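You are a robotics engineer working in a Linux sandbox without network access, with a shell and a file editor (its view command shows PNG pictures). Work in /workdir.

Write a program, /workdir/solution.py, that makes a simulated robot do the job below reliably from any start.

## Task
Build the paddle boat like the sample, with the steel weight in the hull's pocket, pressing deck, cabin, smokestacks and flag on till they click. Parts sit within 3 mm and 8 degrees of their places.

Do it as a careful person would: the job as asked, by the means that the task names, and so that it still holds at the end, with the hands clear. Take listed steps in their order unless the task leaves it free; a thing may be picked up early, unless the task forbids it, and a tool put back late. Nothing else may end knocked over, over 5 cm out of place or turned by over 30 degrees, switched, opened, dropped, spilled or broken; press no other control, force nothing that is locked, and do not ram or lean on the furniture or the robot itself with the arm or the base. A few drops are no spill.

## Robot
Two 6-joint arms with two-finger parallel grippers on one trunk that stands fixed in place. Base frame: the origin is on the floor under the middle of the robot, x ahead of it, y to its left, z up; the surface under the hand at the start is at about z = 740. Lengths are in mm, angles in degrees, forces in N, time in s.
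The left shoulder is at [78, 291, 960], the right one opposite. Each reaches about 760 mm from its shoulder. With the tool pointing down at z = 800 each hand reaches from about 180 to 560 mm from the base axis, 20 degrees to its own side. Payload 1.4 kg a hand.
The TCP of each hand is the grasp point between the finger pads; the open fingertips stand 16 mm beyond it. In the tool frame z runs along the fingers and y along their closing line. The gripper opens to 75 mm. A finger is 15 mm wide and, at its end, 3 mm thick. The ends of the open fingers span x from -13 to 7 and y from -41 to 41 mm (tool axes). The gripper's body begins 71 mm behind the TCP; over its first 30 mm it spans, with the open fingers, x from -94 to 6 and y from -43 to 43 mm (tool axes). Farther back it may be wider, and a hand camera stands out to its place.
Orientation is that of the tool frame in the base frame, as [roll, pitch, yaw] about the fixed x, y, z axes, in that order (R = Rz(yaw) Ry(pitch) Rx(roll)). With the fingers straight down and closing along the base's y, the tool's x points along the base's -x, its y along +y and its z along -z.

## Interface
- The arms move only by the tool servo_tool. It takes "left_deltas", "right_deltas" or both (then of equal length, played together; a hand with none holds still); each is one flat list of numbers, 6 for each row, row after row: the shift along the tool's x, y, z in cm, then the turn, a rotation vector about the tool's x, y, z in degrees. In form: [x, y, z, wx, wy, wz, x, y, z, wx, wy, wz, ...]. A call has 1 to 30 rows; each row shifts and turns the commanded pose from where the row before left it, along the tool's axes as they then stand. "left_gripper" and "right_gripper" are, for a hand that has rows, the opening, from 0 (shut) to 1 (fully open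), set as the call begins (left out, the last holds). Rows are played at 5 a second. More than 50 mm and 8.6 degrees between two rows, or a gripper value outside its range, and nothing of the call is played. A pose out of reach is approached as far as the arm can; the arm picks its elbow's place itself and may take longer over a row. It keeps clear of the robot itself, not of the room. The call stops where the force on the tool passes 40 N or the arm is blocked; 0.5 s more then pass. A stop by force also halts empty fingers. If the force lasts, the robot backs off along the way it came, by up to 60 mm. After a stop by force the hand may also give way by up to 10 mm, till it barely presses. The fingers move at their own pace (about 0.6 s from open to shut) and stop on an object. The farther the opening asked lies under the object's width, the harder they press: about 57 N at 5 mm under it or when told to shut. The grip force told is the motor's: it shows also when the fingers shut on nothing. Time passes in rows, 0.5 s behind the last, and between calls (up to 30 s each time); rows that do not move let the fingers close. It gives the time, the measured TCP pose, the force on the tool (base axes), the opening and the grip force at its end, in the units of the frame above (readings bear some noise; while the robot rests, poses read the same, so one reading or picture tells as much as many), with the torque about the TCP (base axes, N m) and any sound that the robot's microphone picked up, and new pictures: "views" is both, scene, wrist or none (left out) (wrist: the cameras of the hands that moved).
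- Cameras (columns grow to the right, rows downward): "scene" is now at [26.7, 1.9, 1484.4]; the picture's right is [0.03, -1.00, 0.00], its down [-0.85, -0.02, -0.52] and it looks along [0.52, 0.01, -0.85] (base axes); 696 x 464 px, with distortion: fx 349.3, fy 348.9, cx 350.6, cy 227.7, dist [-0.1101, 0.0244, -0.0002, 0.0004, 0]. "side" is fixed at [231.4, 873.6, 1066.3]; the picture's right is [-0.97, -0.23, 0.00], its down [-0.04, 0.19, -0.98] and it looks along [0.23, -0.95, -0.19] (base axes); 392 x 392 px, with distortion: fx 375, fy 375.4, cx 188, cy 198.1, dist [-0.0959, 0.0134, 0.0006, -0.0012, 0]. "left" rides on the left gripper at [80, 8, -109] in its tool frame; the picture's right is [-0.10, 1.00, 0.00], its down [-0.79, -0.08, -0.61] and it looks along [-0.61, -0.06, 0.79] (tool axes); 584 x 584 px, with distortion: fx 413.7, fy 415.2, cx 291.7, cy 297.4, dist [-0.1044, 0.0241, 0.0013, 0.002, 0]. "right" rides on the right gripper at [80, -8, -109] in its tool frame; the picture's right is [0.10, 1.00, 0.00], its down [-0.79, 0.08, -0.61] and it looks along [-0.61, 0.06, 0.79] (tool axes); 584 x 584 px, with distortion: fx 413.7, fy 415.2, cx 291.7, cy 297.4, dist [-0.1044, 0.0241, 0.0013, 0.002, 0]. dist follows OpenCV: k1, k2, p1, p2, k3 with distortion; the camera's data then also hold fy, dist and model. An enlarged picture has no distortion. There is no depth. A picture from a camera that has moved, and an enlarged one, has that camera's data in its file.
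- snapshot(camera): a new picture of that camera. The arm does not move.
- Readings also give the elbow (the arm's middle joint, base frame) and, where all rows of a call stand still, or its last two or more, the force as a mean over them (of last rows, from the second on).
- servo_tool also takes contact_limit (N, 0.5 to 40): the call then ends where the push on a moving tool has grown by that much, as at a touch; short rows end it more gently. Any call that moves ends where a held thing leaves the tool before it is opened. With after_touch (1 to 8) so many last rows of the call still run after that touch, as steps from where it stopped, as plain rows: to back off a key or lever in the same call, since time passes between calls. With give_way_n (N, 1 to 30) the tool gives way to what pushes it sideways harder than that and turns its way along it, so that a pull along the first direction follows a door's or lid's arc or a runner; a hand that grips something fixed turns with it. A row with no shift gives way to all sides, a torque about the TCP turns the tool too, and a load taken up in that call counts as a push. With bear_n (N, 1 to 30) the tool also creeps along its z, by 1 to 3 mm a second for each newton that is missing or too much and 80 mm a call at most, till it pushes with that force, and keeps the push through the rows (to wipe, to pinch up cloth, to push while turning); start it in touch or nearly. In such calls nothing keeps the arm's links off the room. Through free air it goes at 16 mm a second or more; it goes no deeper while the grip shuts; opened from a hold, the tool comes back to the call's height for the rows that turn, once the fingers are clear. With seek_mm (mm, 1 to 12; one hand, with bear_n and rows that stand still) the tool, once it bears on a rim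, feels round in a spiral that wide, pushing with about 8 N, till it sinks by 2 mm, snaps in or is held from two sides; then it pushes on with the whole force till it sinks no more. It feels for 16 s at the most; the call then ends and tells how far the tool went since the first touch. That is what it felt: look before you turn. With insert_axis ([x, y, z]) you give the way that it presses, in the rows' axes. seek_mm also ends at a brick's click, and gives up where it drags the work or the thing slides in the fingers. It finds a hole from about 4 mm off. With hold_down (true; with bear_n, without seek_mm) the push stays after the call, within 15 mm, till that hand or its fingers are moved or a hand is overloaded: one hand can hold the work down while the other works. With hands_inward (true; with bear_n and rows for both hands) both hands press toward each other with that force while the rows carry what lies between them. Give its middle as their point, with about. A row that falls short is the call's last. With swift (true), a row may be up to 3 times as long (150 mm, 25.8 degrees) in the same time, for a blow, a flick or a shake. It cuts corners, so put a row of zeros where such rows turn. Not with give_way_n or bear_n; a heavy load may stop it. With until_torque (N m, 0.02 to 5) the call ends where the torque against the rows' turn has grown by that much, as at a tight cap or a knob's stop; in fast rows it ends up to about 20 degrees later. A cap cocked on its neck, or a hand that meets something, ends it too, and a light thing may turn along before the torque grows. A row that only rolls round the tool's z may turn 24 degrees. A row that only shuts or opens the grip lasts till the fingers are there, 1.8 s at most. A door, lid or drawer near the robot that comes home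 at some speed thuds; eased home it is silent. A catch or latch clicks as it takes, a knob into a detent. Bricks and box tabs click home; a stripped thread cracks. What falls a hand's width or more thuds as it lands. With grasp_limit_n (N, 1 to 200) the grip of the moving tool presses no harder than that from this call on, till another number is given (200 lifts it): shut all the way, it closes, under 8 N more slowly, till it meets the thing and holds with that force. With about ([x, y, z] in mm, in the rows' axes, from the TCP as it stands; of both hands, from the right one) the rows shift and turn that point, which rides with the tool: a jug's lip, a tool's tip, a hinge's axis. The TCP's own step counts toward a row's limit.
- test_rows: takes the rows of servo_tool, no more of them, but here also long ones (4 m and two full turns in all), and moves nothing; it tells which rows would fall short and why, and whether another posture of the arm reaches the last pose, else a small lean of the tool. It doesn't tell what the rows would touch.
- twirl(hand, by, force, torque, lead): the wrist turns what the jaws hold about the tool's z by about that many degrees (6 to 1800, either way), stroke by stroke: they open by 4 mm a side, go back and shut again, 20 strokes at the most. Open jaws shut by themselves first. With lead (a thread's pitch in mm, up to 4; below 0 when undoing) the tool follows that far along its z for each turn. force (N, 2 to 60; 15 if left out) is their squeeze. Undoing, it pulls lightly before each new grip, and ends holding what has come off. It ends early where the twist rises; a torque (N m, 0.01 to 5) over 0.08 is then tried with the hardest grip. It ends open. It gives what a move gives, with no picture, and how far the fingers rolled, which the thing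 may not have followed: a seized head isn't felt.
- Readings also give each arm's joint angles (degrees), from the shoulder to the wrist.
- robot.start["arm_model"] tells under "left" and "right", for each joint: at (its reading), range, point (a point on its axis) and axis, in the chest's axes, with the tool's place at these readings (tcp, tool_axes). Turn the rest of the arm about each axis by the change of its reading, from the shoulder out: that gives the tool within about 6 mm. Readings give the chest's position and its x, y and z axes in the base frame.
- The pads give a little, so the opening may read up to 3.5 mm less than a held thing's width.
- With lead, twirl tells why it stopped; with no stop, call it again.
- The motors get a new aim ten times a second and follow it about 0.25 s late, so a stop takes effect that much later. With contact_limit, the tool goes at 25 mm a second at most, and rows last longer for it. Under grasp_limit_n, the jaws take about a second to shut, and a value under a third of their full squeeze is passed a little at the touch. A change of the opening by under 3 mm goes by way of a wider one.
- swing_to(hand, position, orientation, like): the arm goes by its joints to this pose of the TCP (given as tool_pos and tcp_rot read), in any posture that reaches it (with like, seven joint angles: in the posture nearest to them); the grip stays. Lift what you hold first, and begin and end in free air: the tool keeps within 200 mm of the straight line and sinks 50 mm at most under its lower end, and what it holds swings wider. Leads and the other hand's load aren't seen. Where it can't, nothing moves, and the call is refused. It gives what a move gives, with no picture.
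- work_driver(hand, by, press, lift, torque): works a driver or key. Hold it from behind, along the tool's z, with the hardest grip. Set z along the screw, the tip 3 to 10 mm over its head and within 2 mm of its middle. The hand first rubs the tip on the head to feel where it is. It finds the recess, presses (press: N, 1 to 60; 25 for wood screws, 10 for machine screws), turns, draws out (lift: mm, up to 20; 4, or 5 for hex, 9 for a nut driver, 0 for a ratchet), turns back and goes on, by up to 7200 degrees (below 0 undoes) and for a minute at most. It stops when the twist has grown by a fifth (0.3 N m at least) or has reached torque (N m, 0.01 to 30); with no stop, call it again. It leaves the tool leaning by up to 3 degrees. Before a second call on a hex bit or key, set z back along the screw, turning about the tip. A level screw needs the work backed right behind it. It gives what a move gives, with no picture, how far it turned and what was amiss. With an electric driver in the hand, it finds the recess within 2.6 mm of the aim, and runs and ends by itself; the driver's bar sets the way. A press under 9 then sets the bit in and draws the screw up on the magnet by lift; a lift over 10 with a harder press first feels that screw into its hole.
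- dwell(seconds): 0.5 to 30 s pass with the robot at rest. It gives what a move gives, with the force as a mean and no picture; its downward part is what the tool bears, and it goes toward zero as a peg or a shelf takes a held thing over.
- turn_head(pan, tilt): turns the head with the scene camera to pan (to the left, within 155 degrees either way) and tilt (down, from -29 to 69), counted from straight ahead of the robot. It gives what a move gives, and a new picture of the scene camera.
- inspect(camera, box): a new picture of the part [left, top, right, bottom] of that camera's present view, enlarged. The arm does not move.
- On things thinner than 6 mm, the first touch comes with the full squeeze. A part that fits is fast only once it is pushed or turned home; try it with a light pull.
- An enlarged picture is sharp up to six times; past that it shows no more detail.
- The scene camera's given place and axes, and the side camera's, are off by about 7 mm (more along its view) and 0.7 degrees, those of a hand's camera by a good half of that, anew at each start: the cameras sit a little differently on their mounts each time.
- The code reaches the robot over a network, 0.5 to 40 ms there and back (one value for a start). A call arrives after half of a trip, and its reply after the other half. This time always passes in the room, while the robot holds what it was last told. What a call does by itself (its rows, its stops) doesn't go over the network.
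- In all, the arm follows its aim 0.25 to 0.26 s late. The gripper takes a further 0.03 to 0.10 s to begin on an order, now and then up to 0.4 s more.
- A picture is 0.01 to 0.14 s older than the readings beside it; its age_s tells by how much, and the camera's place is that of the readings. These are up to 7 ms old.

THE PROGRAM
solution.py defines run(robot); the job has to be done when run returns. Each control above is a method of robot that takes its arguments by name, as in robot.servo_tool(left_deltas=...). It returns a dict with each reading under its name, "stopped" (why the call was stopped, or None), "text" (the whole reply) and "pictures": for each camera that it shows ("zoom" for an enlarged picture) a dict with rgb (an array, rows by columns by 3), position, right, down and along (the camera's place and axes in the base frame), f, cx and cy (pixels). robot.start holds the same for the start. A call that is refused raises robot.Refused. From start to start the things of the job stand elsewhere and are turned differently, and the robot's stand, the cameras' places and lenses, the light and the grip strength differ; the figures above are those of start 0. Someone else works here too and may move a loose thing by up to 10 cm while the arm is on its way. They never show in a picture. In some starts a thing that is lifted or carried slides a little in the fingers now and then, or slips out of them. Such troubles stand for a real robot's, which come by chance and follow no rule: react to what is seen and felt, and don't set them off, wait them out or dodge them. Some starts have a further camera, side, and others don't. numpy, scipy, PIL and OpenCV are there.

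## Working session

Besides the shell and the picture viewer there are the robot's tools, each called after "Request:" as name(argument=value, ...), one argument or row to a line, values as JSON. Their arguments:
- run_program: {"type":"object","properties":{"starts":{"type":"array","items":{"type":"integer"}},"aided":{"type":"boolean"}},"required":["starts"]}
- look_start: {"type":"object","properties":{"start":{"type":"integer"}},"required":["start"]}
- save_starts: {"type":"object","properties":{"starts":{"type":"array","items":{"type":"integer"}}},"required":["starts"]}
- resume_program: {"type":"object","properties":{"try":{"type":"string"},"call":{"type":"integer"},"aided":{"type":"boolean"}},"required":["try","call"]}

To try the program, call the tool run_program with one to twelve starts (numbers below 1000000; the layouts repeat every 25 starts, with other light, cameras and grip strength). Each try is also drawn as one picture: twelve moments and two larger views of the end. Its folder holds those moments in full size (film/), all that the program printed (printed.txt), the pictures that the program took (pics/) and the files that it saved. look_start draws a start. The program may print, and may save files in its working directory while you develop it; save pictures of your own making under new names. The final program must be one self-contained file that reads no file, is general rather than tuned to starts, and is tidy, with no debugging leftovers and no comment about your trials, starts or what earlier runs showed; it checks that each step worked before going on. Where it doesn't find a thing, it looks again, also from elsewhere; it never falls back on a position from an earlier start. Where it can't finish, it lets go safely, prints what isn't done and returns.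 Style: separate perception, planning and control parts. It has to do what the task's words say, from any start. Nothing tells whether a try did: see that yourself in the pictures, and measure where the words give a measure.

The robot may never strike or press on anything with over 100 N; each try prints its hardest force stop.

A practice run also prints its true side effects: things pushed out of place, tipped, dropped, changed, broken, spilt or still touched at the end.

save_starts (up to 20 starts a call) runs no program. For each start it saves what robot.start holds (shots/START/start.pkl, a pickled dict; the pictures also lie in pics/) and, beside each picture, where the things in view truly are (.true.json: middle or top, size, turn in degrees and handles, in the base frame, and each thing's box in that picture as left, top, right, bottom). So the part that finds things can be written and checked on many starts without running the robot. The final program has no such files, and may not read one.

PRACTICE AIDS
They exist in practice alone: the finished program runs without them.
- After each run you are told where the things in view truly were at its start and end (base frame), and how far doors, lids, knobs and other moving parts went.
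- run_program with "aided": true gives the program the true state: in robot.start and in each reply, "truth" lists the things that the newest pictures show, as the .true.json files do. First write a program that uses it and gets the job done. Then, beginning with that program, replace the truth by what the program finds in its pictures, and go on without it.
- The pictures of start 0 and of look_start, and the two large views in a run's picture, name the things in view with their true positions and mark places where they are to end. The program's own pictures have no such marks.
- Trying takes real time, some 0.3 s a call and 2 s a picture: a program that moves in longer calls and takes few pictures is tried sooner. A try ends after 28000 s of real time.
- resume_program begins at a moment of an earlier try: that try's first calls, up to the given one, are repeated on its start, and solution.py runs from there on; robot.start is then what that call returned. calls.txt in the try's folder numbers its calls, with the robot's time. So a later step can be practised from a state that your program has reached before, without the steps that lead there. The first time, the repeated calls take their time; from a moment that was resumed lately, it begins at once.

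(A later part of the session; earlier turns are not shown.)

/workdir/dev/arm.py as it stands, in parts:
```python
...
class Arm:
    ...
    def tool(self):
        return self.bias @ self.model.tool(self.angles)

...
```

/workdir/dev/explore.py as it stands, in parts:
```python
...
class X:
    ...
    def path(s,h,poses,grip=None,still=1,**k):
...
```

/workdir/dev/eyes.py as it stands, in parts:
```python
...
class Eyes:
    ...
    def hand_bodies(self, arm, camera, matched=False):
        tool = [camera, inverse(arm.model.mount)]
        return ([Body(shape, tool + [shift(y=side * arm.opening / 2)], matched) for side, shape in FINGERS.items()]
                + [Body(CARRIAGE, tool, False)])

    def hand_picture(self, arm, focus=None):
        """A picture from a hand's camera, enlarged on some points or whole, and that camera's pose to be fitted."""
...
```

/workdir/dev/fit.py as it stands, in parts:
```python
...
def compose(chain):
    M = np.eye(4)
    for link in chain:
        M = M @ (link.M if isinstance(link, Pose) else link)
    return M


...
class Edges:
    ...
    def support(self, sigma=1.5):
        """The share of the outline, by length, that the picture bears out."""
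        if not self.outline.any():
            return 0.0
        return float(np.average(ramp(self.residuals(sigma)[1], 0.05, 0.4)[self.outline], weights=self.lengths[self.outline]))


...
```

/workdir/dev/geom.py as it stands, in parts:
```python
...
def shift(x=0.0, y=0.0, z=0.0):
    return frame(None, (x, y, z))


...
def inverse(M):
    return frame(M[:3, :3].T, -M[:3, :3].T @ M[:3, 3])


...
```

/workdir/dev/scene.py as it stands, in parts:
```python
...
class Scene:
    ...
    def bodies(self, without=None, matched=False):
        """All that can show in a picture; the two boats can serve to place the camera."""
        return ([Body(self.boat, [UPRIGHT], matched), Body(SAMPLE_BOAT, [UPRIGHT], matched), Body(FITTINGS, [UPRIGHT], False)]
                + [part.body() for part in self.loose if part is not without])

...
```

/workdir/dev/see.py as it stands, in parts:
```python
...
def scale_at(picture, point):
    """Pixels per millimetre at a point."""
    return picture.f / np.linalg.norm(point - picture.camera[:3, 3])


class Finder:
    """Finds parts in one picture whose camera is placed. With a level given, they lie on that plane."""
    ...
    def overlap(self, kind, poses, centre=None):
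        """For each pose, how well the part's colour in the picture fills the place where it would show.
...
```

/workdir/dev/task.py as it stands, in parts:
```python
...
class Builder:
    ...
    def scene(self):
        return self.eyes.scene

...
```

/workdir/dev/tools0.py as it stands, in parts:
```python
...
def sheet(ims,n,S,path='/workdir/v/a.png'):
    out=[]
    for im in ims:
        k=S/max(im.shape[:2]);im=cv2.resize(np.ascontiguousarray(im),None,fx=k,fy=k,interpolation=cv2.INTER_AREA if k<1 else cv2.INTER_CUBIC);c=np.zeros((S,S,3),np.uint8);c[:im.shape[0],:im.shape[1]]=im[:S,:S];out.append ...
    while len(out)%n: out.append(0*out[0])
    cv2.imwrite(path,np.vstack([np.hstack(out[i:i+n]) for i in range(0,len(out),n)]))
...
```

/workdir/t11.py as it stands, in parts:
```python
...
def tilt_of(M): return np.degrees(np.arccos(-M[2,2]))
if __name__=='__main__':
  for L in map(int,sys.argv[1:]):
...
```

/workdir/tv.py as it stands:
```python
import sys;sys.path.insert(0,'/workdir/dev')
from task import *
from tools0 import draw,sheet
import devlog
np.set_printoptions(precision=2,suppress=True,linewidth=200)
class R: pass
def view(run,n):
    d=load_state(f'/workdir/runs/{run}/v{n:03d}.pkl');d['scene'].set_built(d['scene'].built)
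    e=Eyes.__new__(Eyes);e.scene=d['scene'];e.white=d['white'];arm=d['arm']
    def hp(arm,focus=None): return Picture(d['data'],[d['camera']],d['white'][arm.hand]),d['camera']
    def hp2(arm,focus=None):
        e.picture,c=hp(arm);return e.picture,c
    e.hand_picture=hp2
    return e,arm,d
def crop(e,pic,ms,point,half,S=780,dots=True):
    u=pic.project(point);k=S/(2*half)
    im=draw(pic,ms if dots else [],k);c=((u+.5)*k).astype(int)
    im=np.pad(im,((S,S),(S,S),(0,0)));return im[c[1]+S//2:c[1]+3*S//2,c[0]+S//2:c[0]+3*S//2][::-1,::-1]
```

View /workdir/runs/017_start0/film.png

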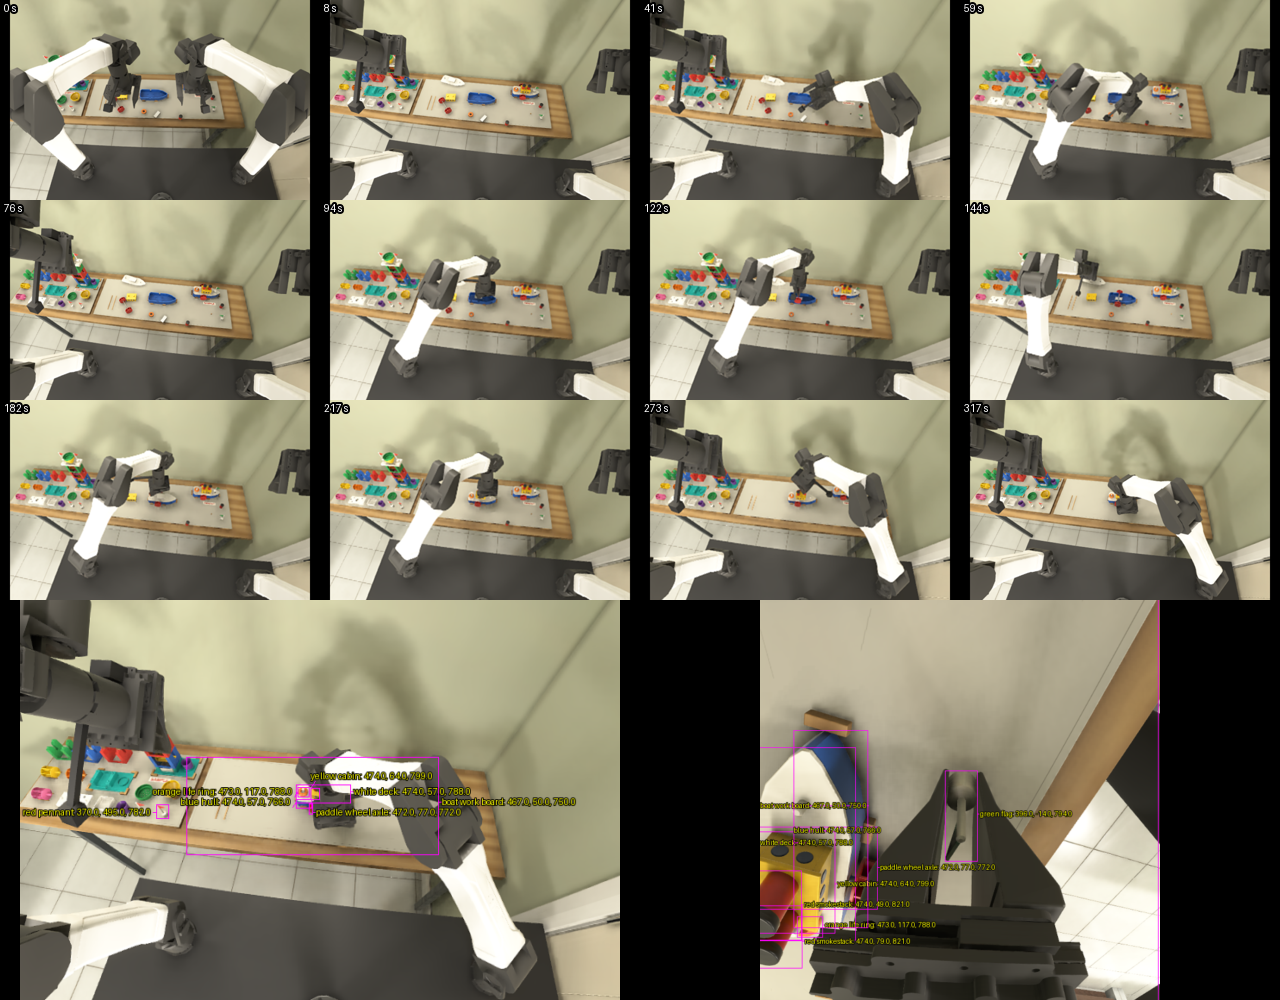

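```bash
cd /workdir; awk '$1>=204 && $1<=213 || $1>=52 && $1<=65 || $1>=147 && $1<=161' runs/017_start0/log.txt | grep -v -e taken | cut -c1-140; python - <<'E'
import cv2,glob,sys
sys.path.insert(0,'dev')
from tools0 import sheet
sheet([cv2.imread(glob.glob('runs/017_start0/o%03d*'%n)[0]) for n in (120,129,138,159,186,210,220,222,233)],3,500)
E
```

```text
 52    88 gripped 17.10 18
 55    94 sight steel weight 1.00 1 [-0.1 -0.2  0.1  0.4  0.1  0.2] [91.9 97. ]
 55    94   camera [-0.5 -0.8 -0.4 -0.   0.  -0. ]
 56    96     nudge [-0.3  0.9  0.   0.3 -0.  -0.2] [-0.1  1.5 -1.3  0.2 -0.2 -0.9]
 57    97     nudge [-0.4  0.2  0.   0.2  0.   0.6] [-0.1  0.5 -0.4  0.1  0.3 -0.8]
 58    98     nudge [ 0.6  1.9  0.   0.3 -0.1  0.1] [-0.   0.1 -0.7  0.2  0.4 -0.1]
 59    99     nudge [-0.7 -0.4  0.  -0.2  0.2  0.5] [-0.   0.  -0.3 -0.   0.2 -0.6]
 60   100     nudge [-0.5  0.4  0.  -0.1  0.1 -0.5] [-0.  -0.  -0.1 -0.   0.2  0. ]
 61   101     nudge [-0.2  0.4  0.  -0.4  0.  -0.4] [-0.1  0.2 -0.5  0.4  0.2 -0.6]
 62   102     nudge [-0.2 -0.   0.  -0.5  0.   0.1] [-0.  -0.  -0.1  0.1  0.1 -0.6]
 62   102   settle 6 [-0.2 -0.   0.  -0.5  0.   0.1]
 63   102 sight steel weight 1.00 1 [-0.1 -0.   0.   0.2 -0.1  0.1] [85.4 95.3]
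 63   102   camera [-0.3 -0.6  0.4 -0.   0.   0. ]
 63   102 lined -0.34 [-0.4 -0.1  0.  -0.8  0.2 -0.1]
 65   103 sight steel weight 1.00 1 [-1.7 -0.1  2.   0.1  1.2  0. ] [85.4 90.7]
 65   103   camera [ 0.5  0.2  0.5 -0.1 -0.1  0.1]
 65   103 sunk [0. 0.] [-1.5 -0.8  1.7  0.7  1.1 -0.1] [ 1.8 -0.8 -0.4]
147   205 sight cabin 0.88 1 [0.1 0.1 1.5 0.4 0.  0.1] [82.4 54.7]
147   205   camera [-0.1 -0.3 -0.6  0.1 -0.1  0. ]
148   207     nudge [ 3.2  3.2  0.   0.6 -0.6  0.2] [-0.   1.7 -1.5  0.4 -0.4 -0.4]
149   208     nudge [-0.3  0.1  0.  -0.1  0.3  0.2] [ 0.1  0.6 -0.6  0.2 -0.3 -0.2]
149   208   settle 1 [-0.3  0.1  0.  -0.1  0.3  0.2]
150   208 sight cabin 0.91 1 [ 0.1 -0.  -0.1  0.  -0.  -0. ] [89.1 53.8]
150   208   camera [-0.3 -0.3  0.4  0.1 -0.1 -0. ]
150   208 lined -1.02 [-0.9  0.3  0.  -0.1  0.4  0.2]
151   209     nudge [ 0.2  0.9  0.   0.3 -0.2 -0. ] [-0.1  1.7 -1.6  1.1  0.2  0.1]
152   210     nudge [-0.8 -0.8  0.  -0.1  0.1  0.1] [ 0.   0.5 -0.6  0.4  0.1 -0.5]
153   211     nudge [ 0.4  1.   0.  -0.   0.   0.1] [ 0.   0.3 -1.1  1.2 -0.  -0.2]
154   212     nudge [ 0.4  1.1  0.  -0.   0.   0.1] [ 0.   0.1 -0.4 -0.1 -0.  -0. ]
155   213     nudge [ 0.3  0.9  0.  -0.1  0.   0.1] [ 0.   0.  -0.1 -0.3 -0.  -0. ]
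156   214     nudge [-0.2 -0.5  0.  -0.5  0.2  0.1] [-0.1 -0.  -0.2  0.  -0.1 -0.1]
156   214   settle 5 [-0.2 -0.5  0.  -0.5  0.2  0.1]
157   214 sight cabin 0.91 1 [-0.1 -0.   0.  -0.   0.   0. ] [90.7 52.9]
157   214   camera [-0.  -0.2  0.3  0.1 -0.   0. ]
157   214 lined -1.88 [-0.2 -0.8  0.  -0.4  0.1  0.1]
158   215     nudge [-0.3 -0.3  0.   0.4 -0.3 -0. ] [-0.   1.  -0.7  0.6 -0.3  0.1]
158   215   settle 0 [-0.3 -0.3  0.   0.4 -0.3 -0. ]
159   215 sight cabin 0.91 1 [ 0.   0.1  0.   0.1 -0.   0. ] [90.6 54. ]
159   215   camera [ 0.1  0.2 -0.1 -0.  -0.   0. ]
159   215 lined 2.51 [-0.4 -0.4  0.   0.3 -0.3 -0.1]
161   217 sight cabin 0.90 1 [-0.  -0.   0.  -0.1  0.  -0. ] [89.  55.6]
161   217   camera [ 0.2  0.2 -0.1  0.   0.   0. ]
161   217 sunk [0. 0.] [-0.3 -0.3  8.3 -0.5  0.4  0.1] [-4.7  3.5 -0.1]
204   267 gripped 17.40 19
207   273 sight smokestack 0.87 1 [-0.1 -0.3  0.1 -0.3 -0.5 -0.1] [78.1 56.6]
207   273   camera [-1.5 -1.4  0.3 -0.  -0.1 -0.1]
208   275     nudge [-1.9  1.7  0.   0.5  0.4 -0. ] [ 0.3  0.9 -0.4 -0.2 -0.4  0.7]
209   276     nudge [ 0.2 -0.4  0.  -0.2 -0.3  0.3] [ 0.1  0.5 -1.2  0.8 -0.1  0.7]
209   276   settle 1 [ 0.2 -0.4  0.  -0.2 -0.3  0.3]
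210   276 sight smokestack 0.88 1 [-0.4  0.1  0.3  0.  -0.  -0. ] [80.6 56.9]
210   276   camera [-0.4 -0.5  0.1 -0.  -0.1 -0.1]
210   276 lined -2.93 [ 0.   0.1  0.  -0.2 -0.4  0.3]
212   277 sight smokestack 0.79 1 [-0.1 -0.   0.   0.   0.1 -0. ] [61.6 54.8]
212   277   camera [-0.2 -0.4  0.2 -0.  -0.  -0. ]
212   277 sunk [0. 0.] [ 0.5 -0.7  2.1 -0.1  0.2 -0.3] [-3.4 -2.3 -0.1]
213   278 >> heard: snap
213   278 lowered [ 0.2 -0.7 -0.2 -0.1 -0.3  0.1] [4.3 3.1 4.9]
```

View /workdir/v/a.png

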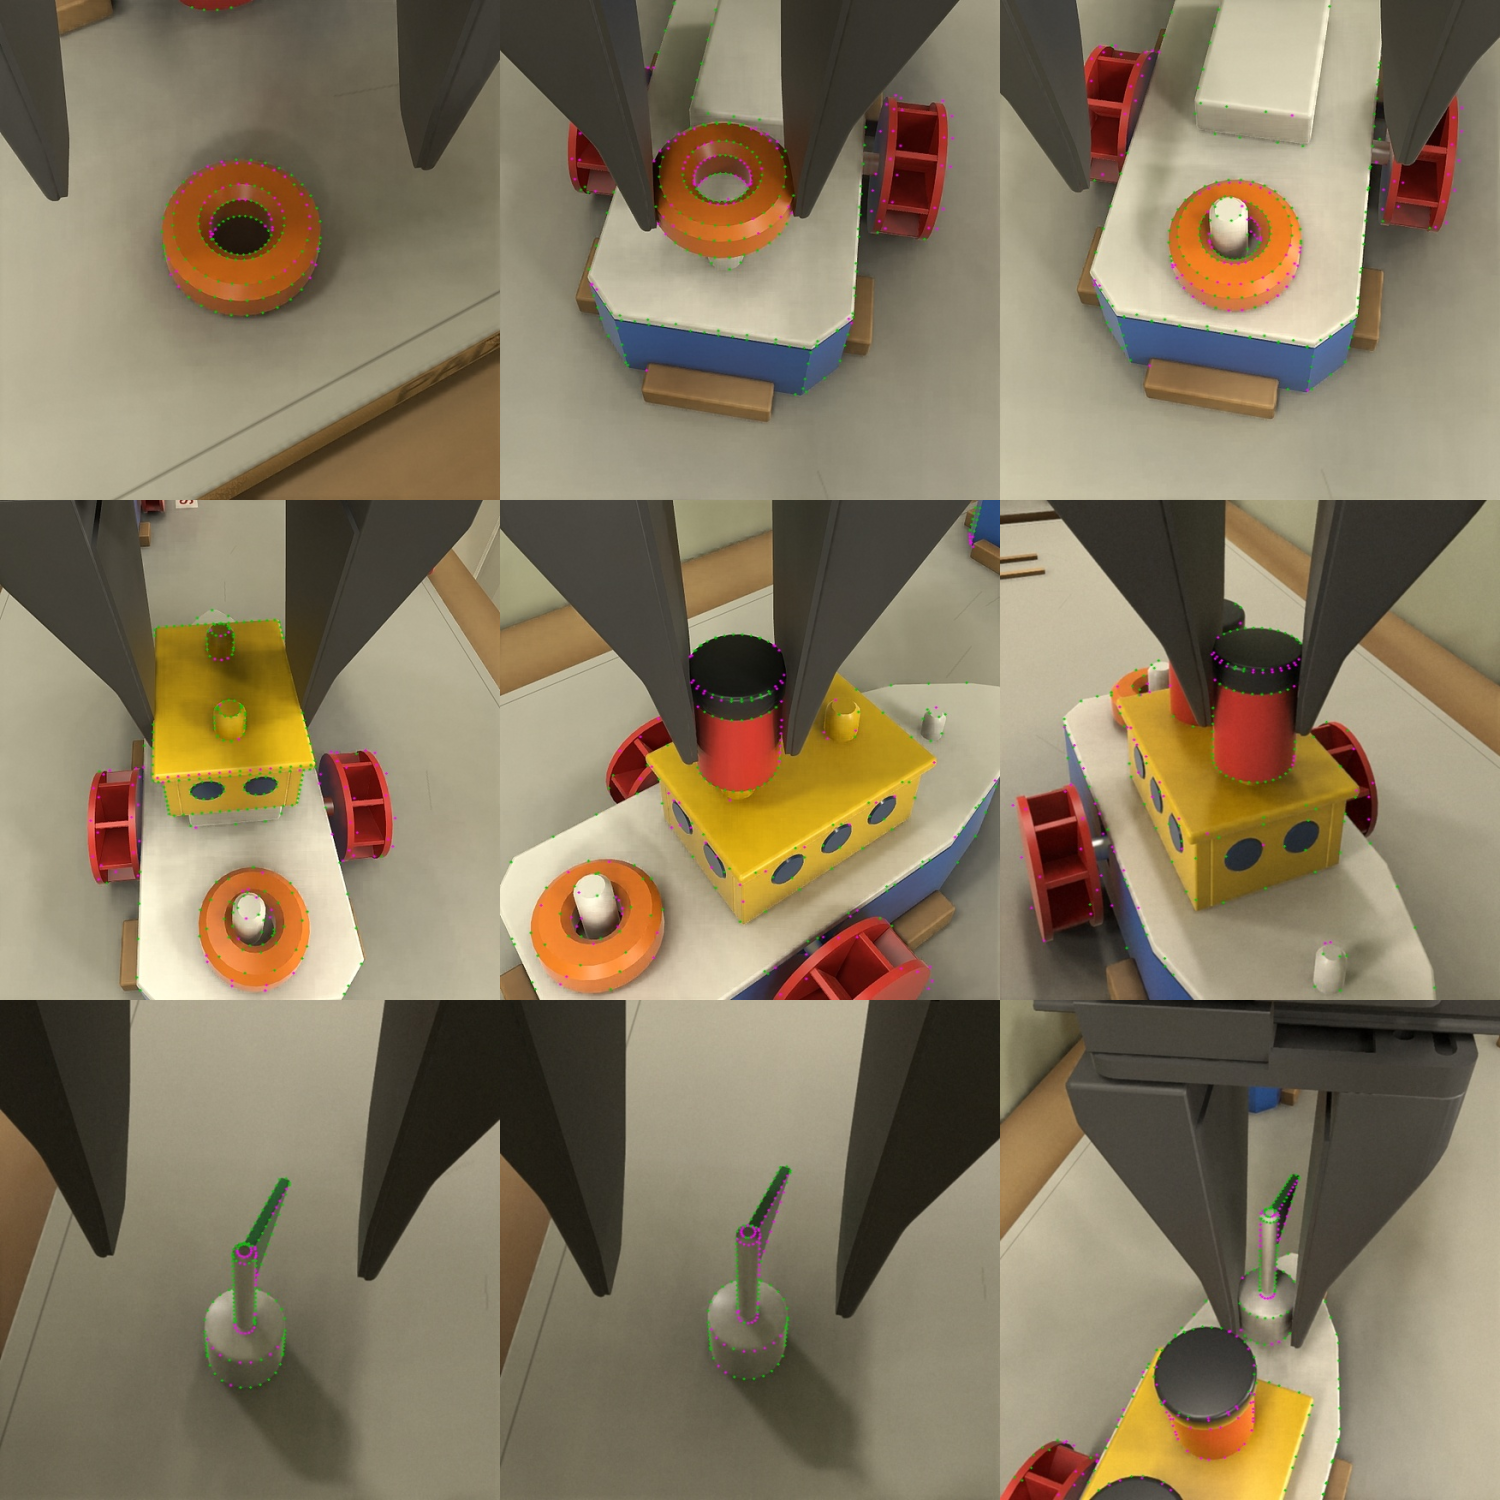

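```bash
cd /workdir; cat > bench.py <<'E'
from tv import *
import glob,re,eyes,see,os
eyes.log=lambda *a:None
KINDS={k.name.replace(' ','_'):k for k,_ in BUILD_ORDER}
def looks(pat,only=''):
    for f in sorted(glob.glob('runs/%s*/o*.jpg'%pat)):
        run=f.split('/')[1];b=os.path.basename(f);n=int(re.match(r'o(\d+)',b)[1]);name=b[b.index('_')+1:-4]
        if name in KINDS and only in name and os.path.exists(f'runs/{run}/v{n:03d}.pkl'): yield run,n,KINDS[name]
def setup(run,n,kind):
    e,arm,d=view(run,n);pic,cam=e.hand_picture(arm)
    if arm.held is not None:
        part=arm.held;return e,arm,part,Finder(pic,e.scene.bodies(None,True)+e.hand_bodies(arm,cam)),HELD,[cam,inverse(arm.model.mount)]
    part=min([p for p in e.scene.loose if p.kind is kind],key=lambda p:np.linalg.norm(p.middle-arm.tool[:3,3]))
    return e,arm,part,Finder(pic,e.scene.bodies(part,True)+e.hand_bodies(arm,cam)),None,()
if __name__=='__main__':
  for run,n,kind in looks(sys.argv[1],sys.argv[2] if len(sys.argv)>2 else ''):
    e,arm,part,F,spread,carrier=setup(run,n,kind);cam=F.picture.chain[0];M0=cam.M;out=[]
    for d in ((0,0,0),(22,0,0),(0,22,0) if not carrier else (0,0,22)):
        cam.M=M0;p=F.fit(kind,shift(*d)@part.pose,spread,carrier);m=F.matches[0] if F.matches else None
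        place=compose([*carrier,p.pose]);sc=scale_at(F.picture,place[:3,3])
        out.append('%.2f (sup %.2f exp %.2f ov %.2f) mv %4.1f'%(p.score,m.support(max(1.5,kind.blur*sc)),m.exposed,F.overlap(kind,[place])[0] if kind.spot else -1,gap(p.pose,part.pose)[0]) if m else '-')
    print(run[:3],n,kind.name[-5:],'H' if carrier else 'L',' | '.join(out))
E
python bench.py 017
```

```text
017 26 eight L 0.99 (sup 0.99 exp 1.00 ov -1.00) mv  1.4 | 0.24 (sup 0.24 exp 0.87 ov -1.00) mv 23.1 | 0.23 (sup 0.23 exp 0.85 ov -1.00) mv 26.2
017 28 eight L 0.95 (sup 0.95 exp 1.00 ov -1.00) mv  0.1 | 0.27 (sup 0.27 exp 0.83 ov -1.00) mv 20.4 | 0.23 (sup 0.23 exp 0.79 ov -1.00) mv 25.8
017 47 eight L 0.99 (sup 0.99 exp 1.00 ov -1.00) mv  1.2 | 0.24 (sup 0.24 exp 0.94 ov -1.00) mv 23.0 | 0.03 (sup 0.03 exp 1.00 ov -1.00) mv 22.2
017 49 eight L 0.99 (sup 0.99 exp 1.00 ov -1.00) mv  0.4 | 0.31 (sup 0.31 exp 0.90 ov -1.00) mv 22.8 | 0.22 (sup 0.22 exp 0.82 ov -1.00) mv 27.2
017 55 eight H 1.00 (sup 1.00 exp 0.69 ov -1.00) mv  0.3 | 0.40 (sup 0.40 exp 0.90 ov -1.00) mv 19.5 | 0.26 (sup 0.26 exp 0.92 ov -1.00) mv 21.0
017 63 eight H 1.00 (sup 1.00 exp 0.71 ov -1.00) mv  0.1 | 0.27 (sup 0.27 exp 0.95 ov -1.00) mv 22.1 | 0.00 (sup 0.94 exp 0.58 ov -1.00) mv 22.0
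017 65 eight H 1.00 (sup 1.00 exp 0.59 ov -1.00) mv  2.7 | 0.22 (sup 0.22 exp 0.95 ov -1.00) mv 22.3 | 0.00 (sup 0.93 exp 0.57 ov -1.00) mv 22.0
017 67 eight H 1.00 (sup 1.00 exp 0.60 ov -1.00) mv  0.7 | 0.22 (sup 0.22 exp 0.96 ov -1.00) mv 22.2 | 0.00 (sup 0.93 exp 0.59 ov -1.00) mv 22.0
017 70 eight L 0.98 (sup 0.98 exp 0.93 ov -1.00) mv  0.3 | 0.38 (sup 0.38 exp 1.00 ov -1.00) mv 21.1 | 0.25 (sup 0.25 exp 0.96 ov -1.00) mv 17.0
017 72  axle L 0.96 (sup 0.96 exp 0.95 ov 0.95) mv  1.0 | 0.09 (sup 0.02 exp 0.91 ov 0.16) mv 22.4 | 0.14 (sup 0.04 exp 0.90 ov 0.23) mv 19.3
017 74  axle L 0.96 (sup 0.96 exp 0.99 ov 0.96) mv  0.3 | 0.13 (sup 0.02 exp 0.87 ov 0.23) mv 20.9 | 0.14 (sup 0.04 exp 0.89 ov 0.23) mv 19.9
017 79  axle H 0.94 (sup 0.94 exp 0.55 ov 0.94) mv  1.5 | 0.02 (sup 0.00 exp 0.73 ov 0.04) mv 22.5 | 0.21 (sup 0.01 exp 0.68 ov 0.40) mv 22.4
017 81  axle H 0.93 (sup 0.93 exp 0.55 ov 0.94) mv  0.1 | 0.05 (sup 0.02 exp 0.66 ov 0.08) mv 20.4 | 0.24 (sup 0.03 exp 0.61 ov 0.46) mv 20.9
017 83  axle H 0.94 (sup 0.94 exp 0.55 ov 0.94) mv  0.1 | 0.02 (sup 0.00 exp 0.69 ov 0.04) mv 22.4 | 0.22 (sup 0.02 exp 0.52 ov 0.43) mv 21.9
017 85  axle H 0.96 (sup 0.96 exp 0.55 ov 0.96) mv  0.1 | 0.04 (sup 0.02 exp 0.64 ov 0.06) mv 20.7 | 0.25 (sup 0.03 exp 0.48 ov 0.46) mv 20.3
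017 88  axle L 0.93 (sup 0.92 exp 0.87 ov 0.94) mv  0.6 | 0.18 (sup 0.03 exp 0.72 ov 0.32) mv 22.5 | 0.20 (sup 0.06 exp 0.97 ov 0.34) mv 16.2
017 90 deck L 0.95 (sup 0.95 exp 1.00 ov -1.00) mv  0.0 | 0.35 (sup 0.35 exp 1.00 ov -1.00) mv 19.6 | 0.26 (sup 0.26 exp 1.00 ov -1.00) mv 20.7
017 92 deck L 0.97 (sup 0.97 exp 1.00 ov -1.00) mv  0.5 | 0.38 (sup 0.38 exp 1.00 ov -1.00) mv 20.6 | 0.28 (sup 0.28 exp 0.97 ov -1.00) mv 21.8
017 99 deck H 0.94 (sup 0.94 exp 0.95 ov -1.00) mv  1.4 | 0.09 (sup 0.09 exp 1.00 ov -1.00) mv 23.0 | 0.15 (sup 0.15 exp 0.99 ov -1.00) mv 21.7
017 106 deck H 0.90 (sup 0.90 exp 0.93 ov -1.00) mv  0.1 | 0.07 (sup 0.07 exp 0.75 ov -1.00) mv 22.8 | 0.19 (sup 0.19 exp 0.60 ov -1.00) mv 19.5
017 108 deck H 0.87 (sup 0.87 exp 0.91 ov -1.00) mv  0.2 | 0.08 (sup 0.08 exp 0.61 ov -1.00) mv 22.2 | 0.11 (sup 0.11 exp 0.52 ov -1.00) mv 20.9
017 113 deck H 0.91 (sup 0.91 exp 0.90 ov -1.00) mv  0.0 | 0.14 (sup 0.14 exp 0.55 ov -1.00) mv 21.8 | 0.10 (sup 0.10 exp 0.49 ov -1.00) mv 21.3
017 116 deck L 0.94 (sup 0.94 exp 0.95 ov -1.00) mv  0.2 | 0.29 (sup 0.29 exp 0.95 ov -1.00) mv 22.2 | 0.36 (sup 0.36 exp 1.00 ov -1.00) mv 18.3
017 118  ring L 0.77 (sup 0.68 exp 1.00 ov 0.86) mv  0.8 | 0.13 (sup 0.06 exp 1.00 ov 0.21) mv 19.8 | 0.13 (sup 0.05 exp 1.00 ov 0.21) mv 18.5
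017 120  ring L 0.78 (sup 0.67 exp 1.00 ov 0.88) mv  0.6 | 0.12 (sup 0.04 exp 1.00 ov 0.21) mv 19.6 | 0.13 (sup 0.04 exp 1.00 ov 0.23) mv 19.4
017 127  ring H 0.74 (sup 0.66 exp 0.93 ov 0.82) mv  0.3 | 0.13 (sup 0.06 exp 1.00 ov 0.20) mv 19.4 | 0.12 (sup 0.01 exp 0.92 ov 0.23) mv 23.4
017 129  ring H 0.74 (sup 0.66 exp 0.93 ov 0.82) mv  0.1 | 0.13 (sup 0.06 exp 1.00 ov 0.20) mv 19.8 | 0.10 (sup 0.02 exp 0.84 ov 0.17) mv 23.6
017 131  ring H 0.74 (sup 0.66 exp 0.93 ov 0.82) mv  0.0 | 0.12 (sup 0.05 exp 1.00 ov 0.20) mv 19.7 | 0.12 (sup 0.00 exp 0.69 ov 0.23) mv 21.8
017 133  ring H 0.71 (sup 0.61 exp 0.87 ov 0.82) mv  0.1 | 0.12 (sup 0.06 exp 1.00 ov 0.19) mv 19.7 | 0.00 (sup 0.70 exp 0.64 ov 0.00) mv 22.0
017 135  ring H 0.65 (sup 0.52 exp 0.78 ov 0.77) mv  0.2 | 0.10 (sup 0.04 exp 1.00 ov 0.17) mv 19.9 | 0.00 (sup 0.72 exp 0.62 ov 0.00) mv 22.0
017 138  ring L 0.67 (sup 0.57 exp 0.85 ov 0.77) mv  0.1 | 0.10 (sup 0.03 exp 0.92 ov 0.18) mv 19.3 | 0.13 (sup 0.07 exp 0.98 ov 0.18) mv 19.4
017 140 cabin L 0.96 (sup 0.92 exp 1.00 ov 0.99) mv  0.9 | 0.39 (sup 0.21 exp 1.00 ov 0.57) mv 21.7 | 0.22 (sup 0.11 exp 0.95 ov 0.34) mv 23.3
017 142 cabin L 0.96 (sup 0.92 exp 1.00 ov 0.99) mv  0.6 | 0.38 (sup 0.19 exp 1.00 ov 0.57) mv 22.4 | 0.23 (sup 0.12 exp 0.93 ov 0.34) mv 23.1
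017 147 cabin H 0.88 (sup 0.84 exp 0.92 ov 0.91) mv  1.5 | 0.31 (sup 0.13 exp 0.95 ov 0.48) mv 21.9 | 0.32 (sup 0.03 exp 1.00 ov 0.60) mv 21.0
017 150 cabin H 0.91 (sup 0.89 exp 0.92 ov 0.92) mv  0.1 | 0.30 (sup 0.12 exp 0.94 ov 0.47) mv 22.7 | 0.34 (sup 0.05 exp 0.90 ov 0.64) mv 22.5
017 157 cabin H 0.91 (sup 0.91 exp 0.92 ov 0.92) mv  0.1 | 0.31 (sup 0.14 exp 0.94 ov 0.48) mv 23.1 | 0.23 (sup 0.05 exp 0.89 ov 0.42) mv 22.3
017 159 cabin H 0.91 (sup 0.91 exp 0.92 ov 0.92) mv  0.1 | 0.30 (sup 0.12 exp 0.96 ov 0.48) mv 21.5 | 0.34 (sup 0.05 exp 0.94 ov 0.64) mv 22.3
017 161 cabin H 0.90 (sup 0.89 exp 0.92 ov 0.92) mv  0.1 | 0.30 (sup 0.12 exp 0.94 ov 0.48) mv 22.8 | 0.19 (sup 0.04 exp 0.82 ov 0.34) mv 22.5
017 165 cabin H 0.90 (sup 0.89 exp 0.91 ov 0.92) mv  0.0 | 0.32 (sup 0.13 exp 0.91 ov 0.50) mv 22.6 | 0.24 (sup 0.26 exp 0.54 ov 0.23) mv 22.1
017 168 cabin L 0.89 (sup 0.79 exp 1.00 ov 0.99) mv  0.4 | 0.38 (sup 0.25 exp 0.93 ov 0.51) mv 22.5 | 0.24 (sup 0.12 exp 0.94 ov 0.36) mv 21.7
017 170 stack L 0.96 (sup 0.96 exp 1.00 ov 0.96) mv  1.4 | 0.02 (sup 0.01 exp 1.00 ov 0.02) mv 20.6 | 0.00 (sup 0.00 exp 0.92 ov 0.00) mv 21.1
017 172 stack L 0.96 (sup 0.96 exp 1.00 ov 0.96) mv  0.2 | 0.02 (sup 0.01 exp 1.00 ov 0.04) mv 18.7 | 0.00 (sup 0.01 exp 0.78 ov 0.00) mv 22.5
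017 181 stack H 0.84 (sup 0.75 exp 0.74 ov 0.94) mv  1.6 | 0.00 (sup 0.00 exp 1.00 ov 0.00) mv 21.7 | 0.07 (sup 0.04 exp 0.86 ov 0.09) mv 21.7
017 186 stack H 0.83 (sup 0.73 exp 0.73 ov 0.92) mv  0.1 | 0.00 (sup 0.00 exp 1.00 ov 0.00) mv 21.9 | 0.11 (sup 0.05 exp 0.67 ov 0.16) mv 22.0
017 188 stack H 0.82 (sup 0.73 exp 0.72 ov 0.92) mv  0.1 | 0.00 (sup 0.00 exp 1.00 ov 0.00) mv 21.1 | 0.10 (sup 0.03 exp 0.63 ov 0.17) mv 21.6
017 192 stack H 0.77 (sup 0.66 exp 0.73 ov 0.89) mv  0.0 | 0.00 (sup 0.01 exp 1.00 ov 0.00) mv 22.1 | 0.00 (sup 0.00 exp 0.63 ov 0.00) mv 22.6
017 195 stack L 0.83 (sup 0.80 exp 1.00 ov 0.85) mv  0.1 | 0.01 (sup 0.01 exp 0.81 ov 0.00) mv 25.1 | 0.24 (sup 0.10 exp 0.94 ov 0.38) mv 28.6
017 198 stack L 0.89 (sup 0.85 exp 1.00 ov 0.92) mv  1.0 | 0.01 (sup 0.01 exp 0.97 ov 0.00) mv 18.9 | 0.09 (sup 0.04 exp 1.00 ov 0.13) mv 21.7
017 200 stack L 0.88 (sup 0.84 exp 1.00 ov 0.92) mv  0.1 | 0.01 (sup 0.01 exp 0.92 ov 0.00) mv 19.9 | 0.19 (sup 0.09 exp 1.00 ov 0.29) mv 17.5
017 207 stack H 0.87 (sup 0.79 exp 0.76 ov 0.94) mv  0.3 | 0.00 (sup 0.00 exp 1.00 ov 0.00) mv 21.1 | 0.15 (sup 0.06 exp 0.77 ov 0.23) mv 22.5
017 210 stack H 0.88 (sup 0.82 exp 0.74 ov 0.94) mv  0.5 | 0.00 (sup 0.00 exp 1.00 ov 0.00) mv 21.9 | 0.07 (sup 0.01 exp 0.70 ov 0.13) mv 22.3
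017 212 stack H 0.79 (sup 0.63 exp 0.73 ov 0.94) mv  0.1 | 0.00 (sup 0.00 exp 1.00 ov 0.00) mv 21.4 | 0.03 (sup 0.00 exp 0.63 ov 0.06) mv 22.2
017 215 stack H 0.77 (sup 0.62 exp 0.74 ov 0.92) mv  0.3 | 0.00 (sup 0.00 exp 1.00 ov 0.00) mv 21.3 | 0.02 (sup 0.00 exp 0.55 ov 0.04) mv 22.0
017 218 stack L 0.84 (sup 0.78 exp 1.00 ov 0.90) mv  0.6 | 0.03 (sup 0.01 exp 1.00 ov 0.06) mv 21.1 | 0.19 (sup 0.04 exp 0.74 ov 0.33) mv 23.9
017 220 flag L 0.67 (sup 0.79 exp 1.00 ov 0.54) mv  2.0 | 0.04 (sup 0.07 exp 1.00 ov 0.00) mv 19.4 | 0.03 (sup 0.06 exp 0.64 ov 0.00) mv 21.2
017 222 flag L 0.58 (sup 0.74 exp 1.00 ov 0.42) mv  0.3 | 0.02 (sup 0.04 exp 1.00 ov 0.00) mv 21.5 | 0.05 (sup 0.09 exp 0.38 ov 0.00) mv 20.1
017 230 flag H 0.59 (sup 0.74 exp 0.86 ov 0.44) mv  1.0 | 0.13 (sup 0.25 exp 0.95 ov 0.00) mv 18.8 | 0.09 (sup 0.18 exp 0.96 ov 0.00) mv 22.7
017 233 flag H 0.53 (sup 0.61 exp 0.87 ov 0.45) mv  0.3 | 0.10 (sup 0.19 exp 0.80 ov 0.00) mv 19.5 | 0.07 (sup 0.13 exp 0.79 ov 0.00) mv 22.3
017 237 flag H 0.29 (sup 0.57 exp 0.87 ov 0.00) mv  0.3 | 0.05 (sup 0.10 exp 1.00 ov 0.00) mv 18.5 | 0.06 (sup 0.12 exp 0.95 ov 0.00) mv 22.1
```

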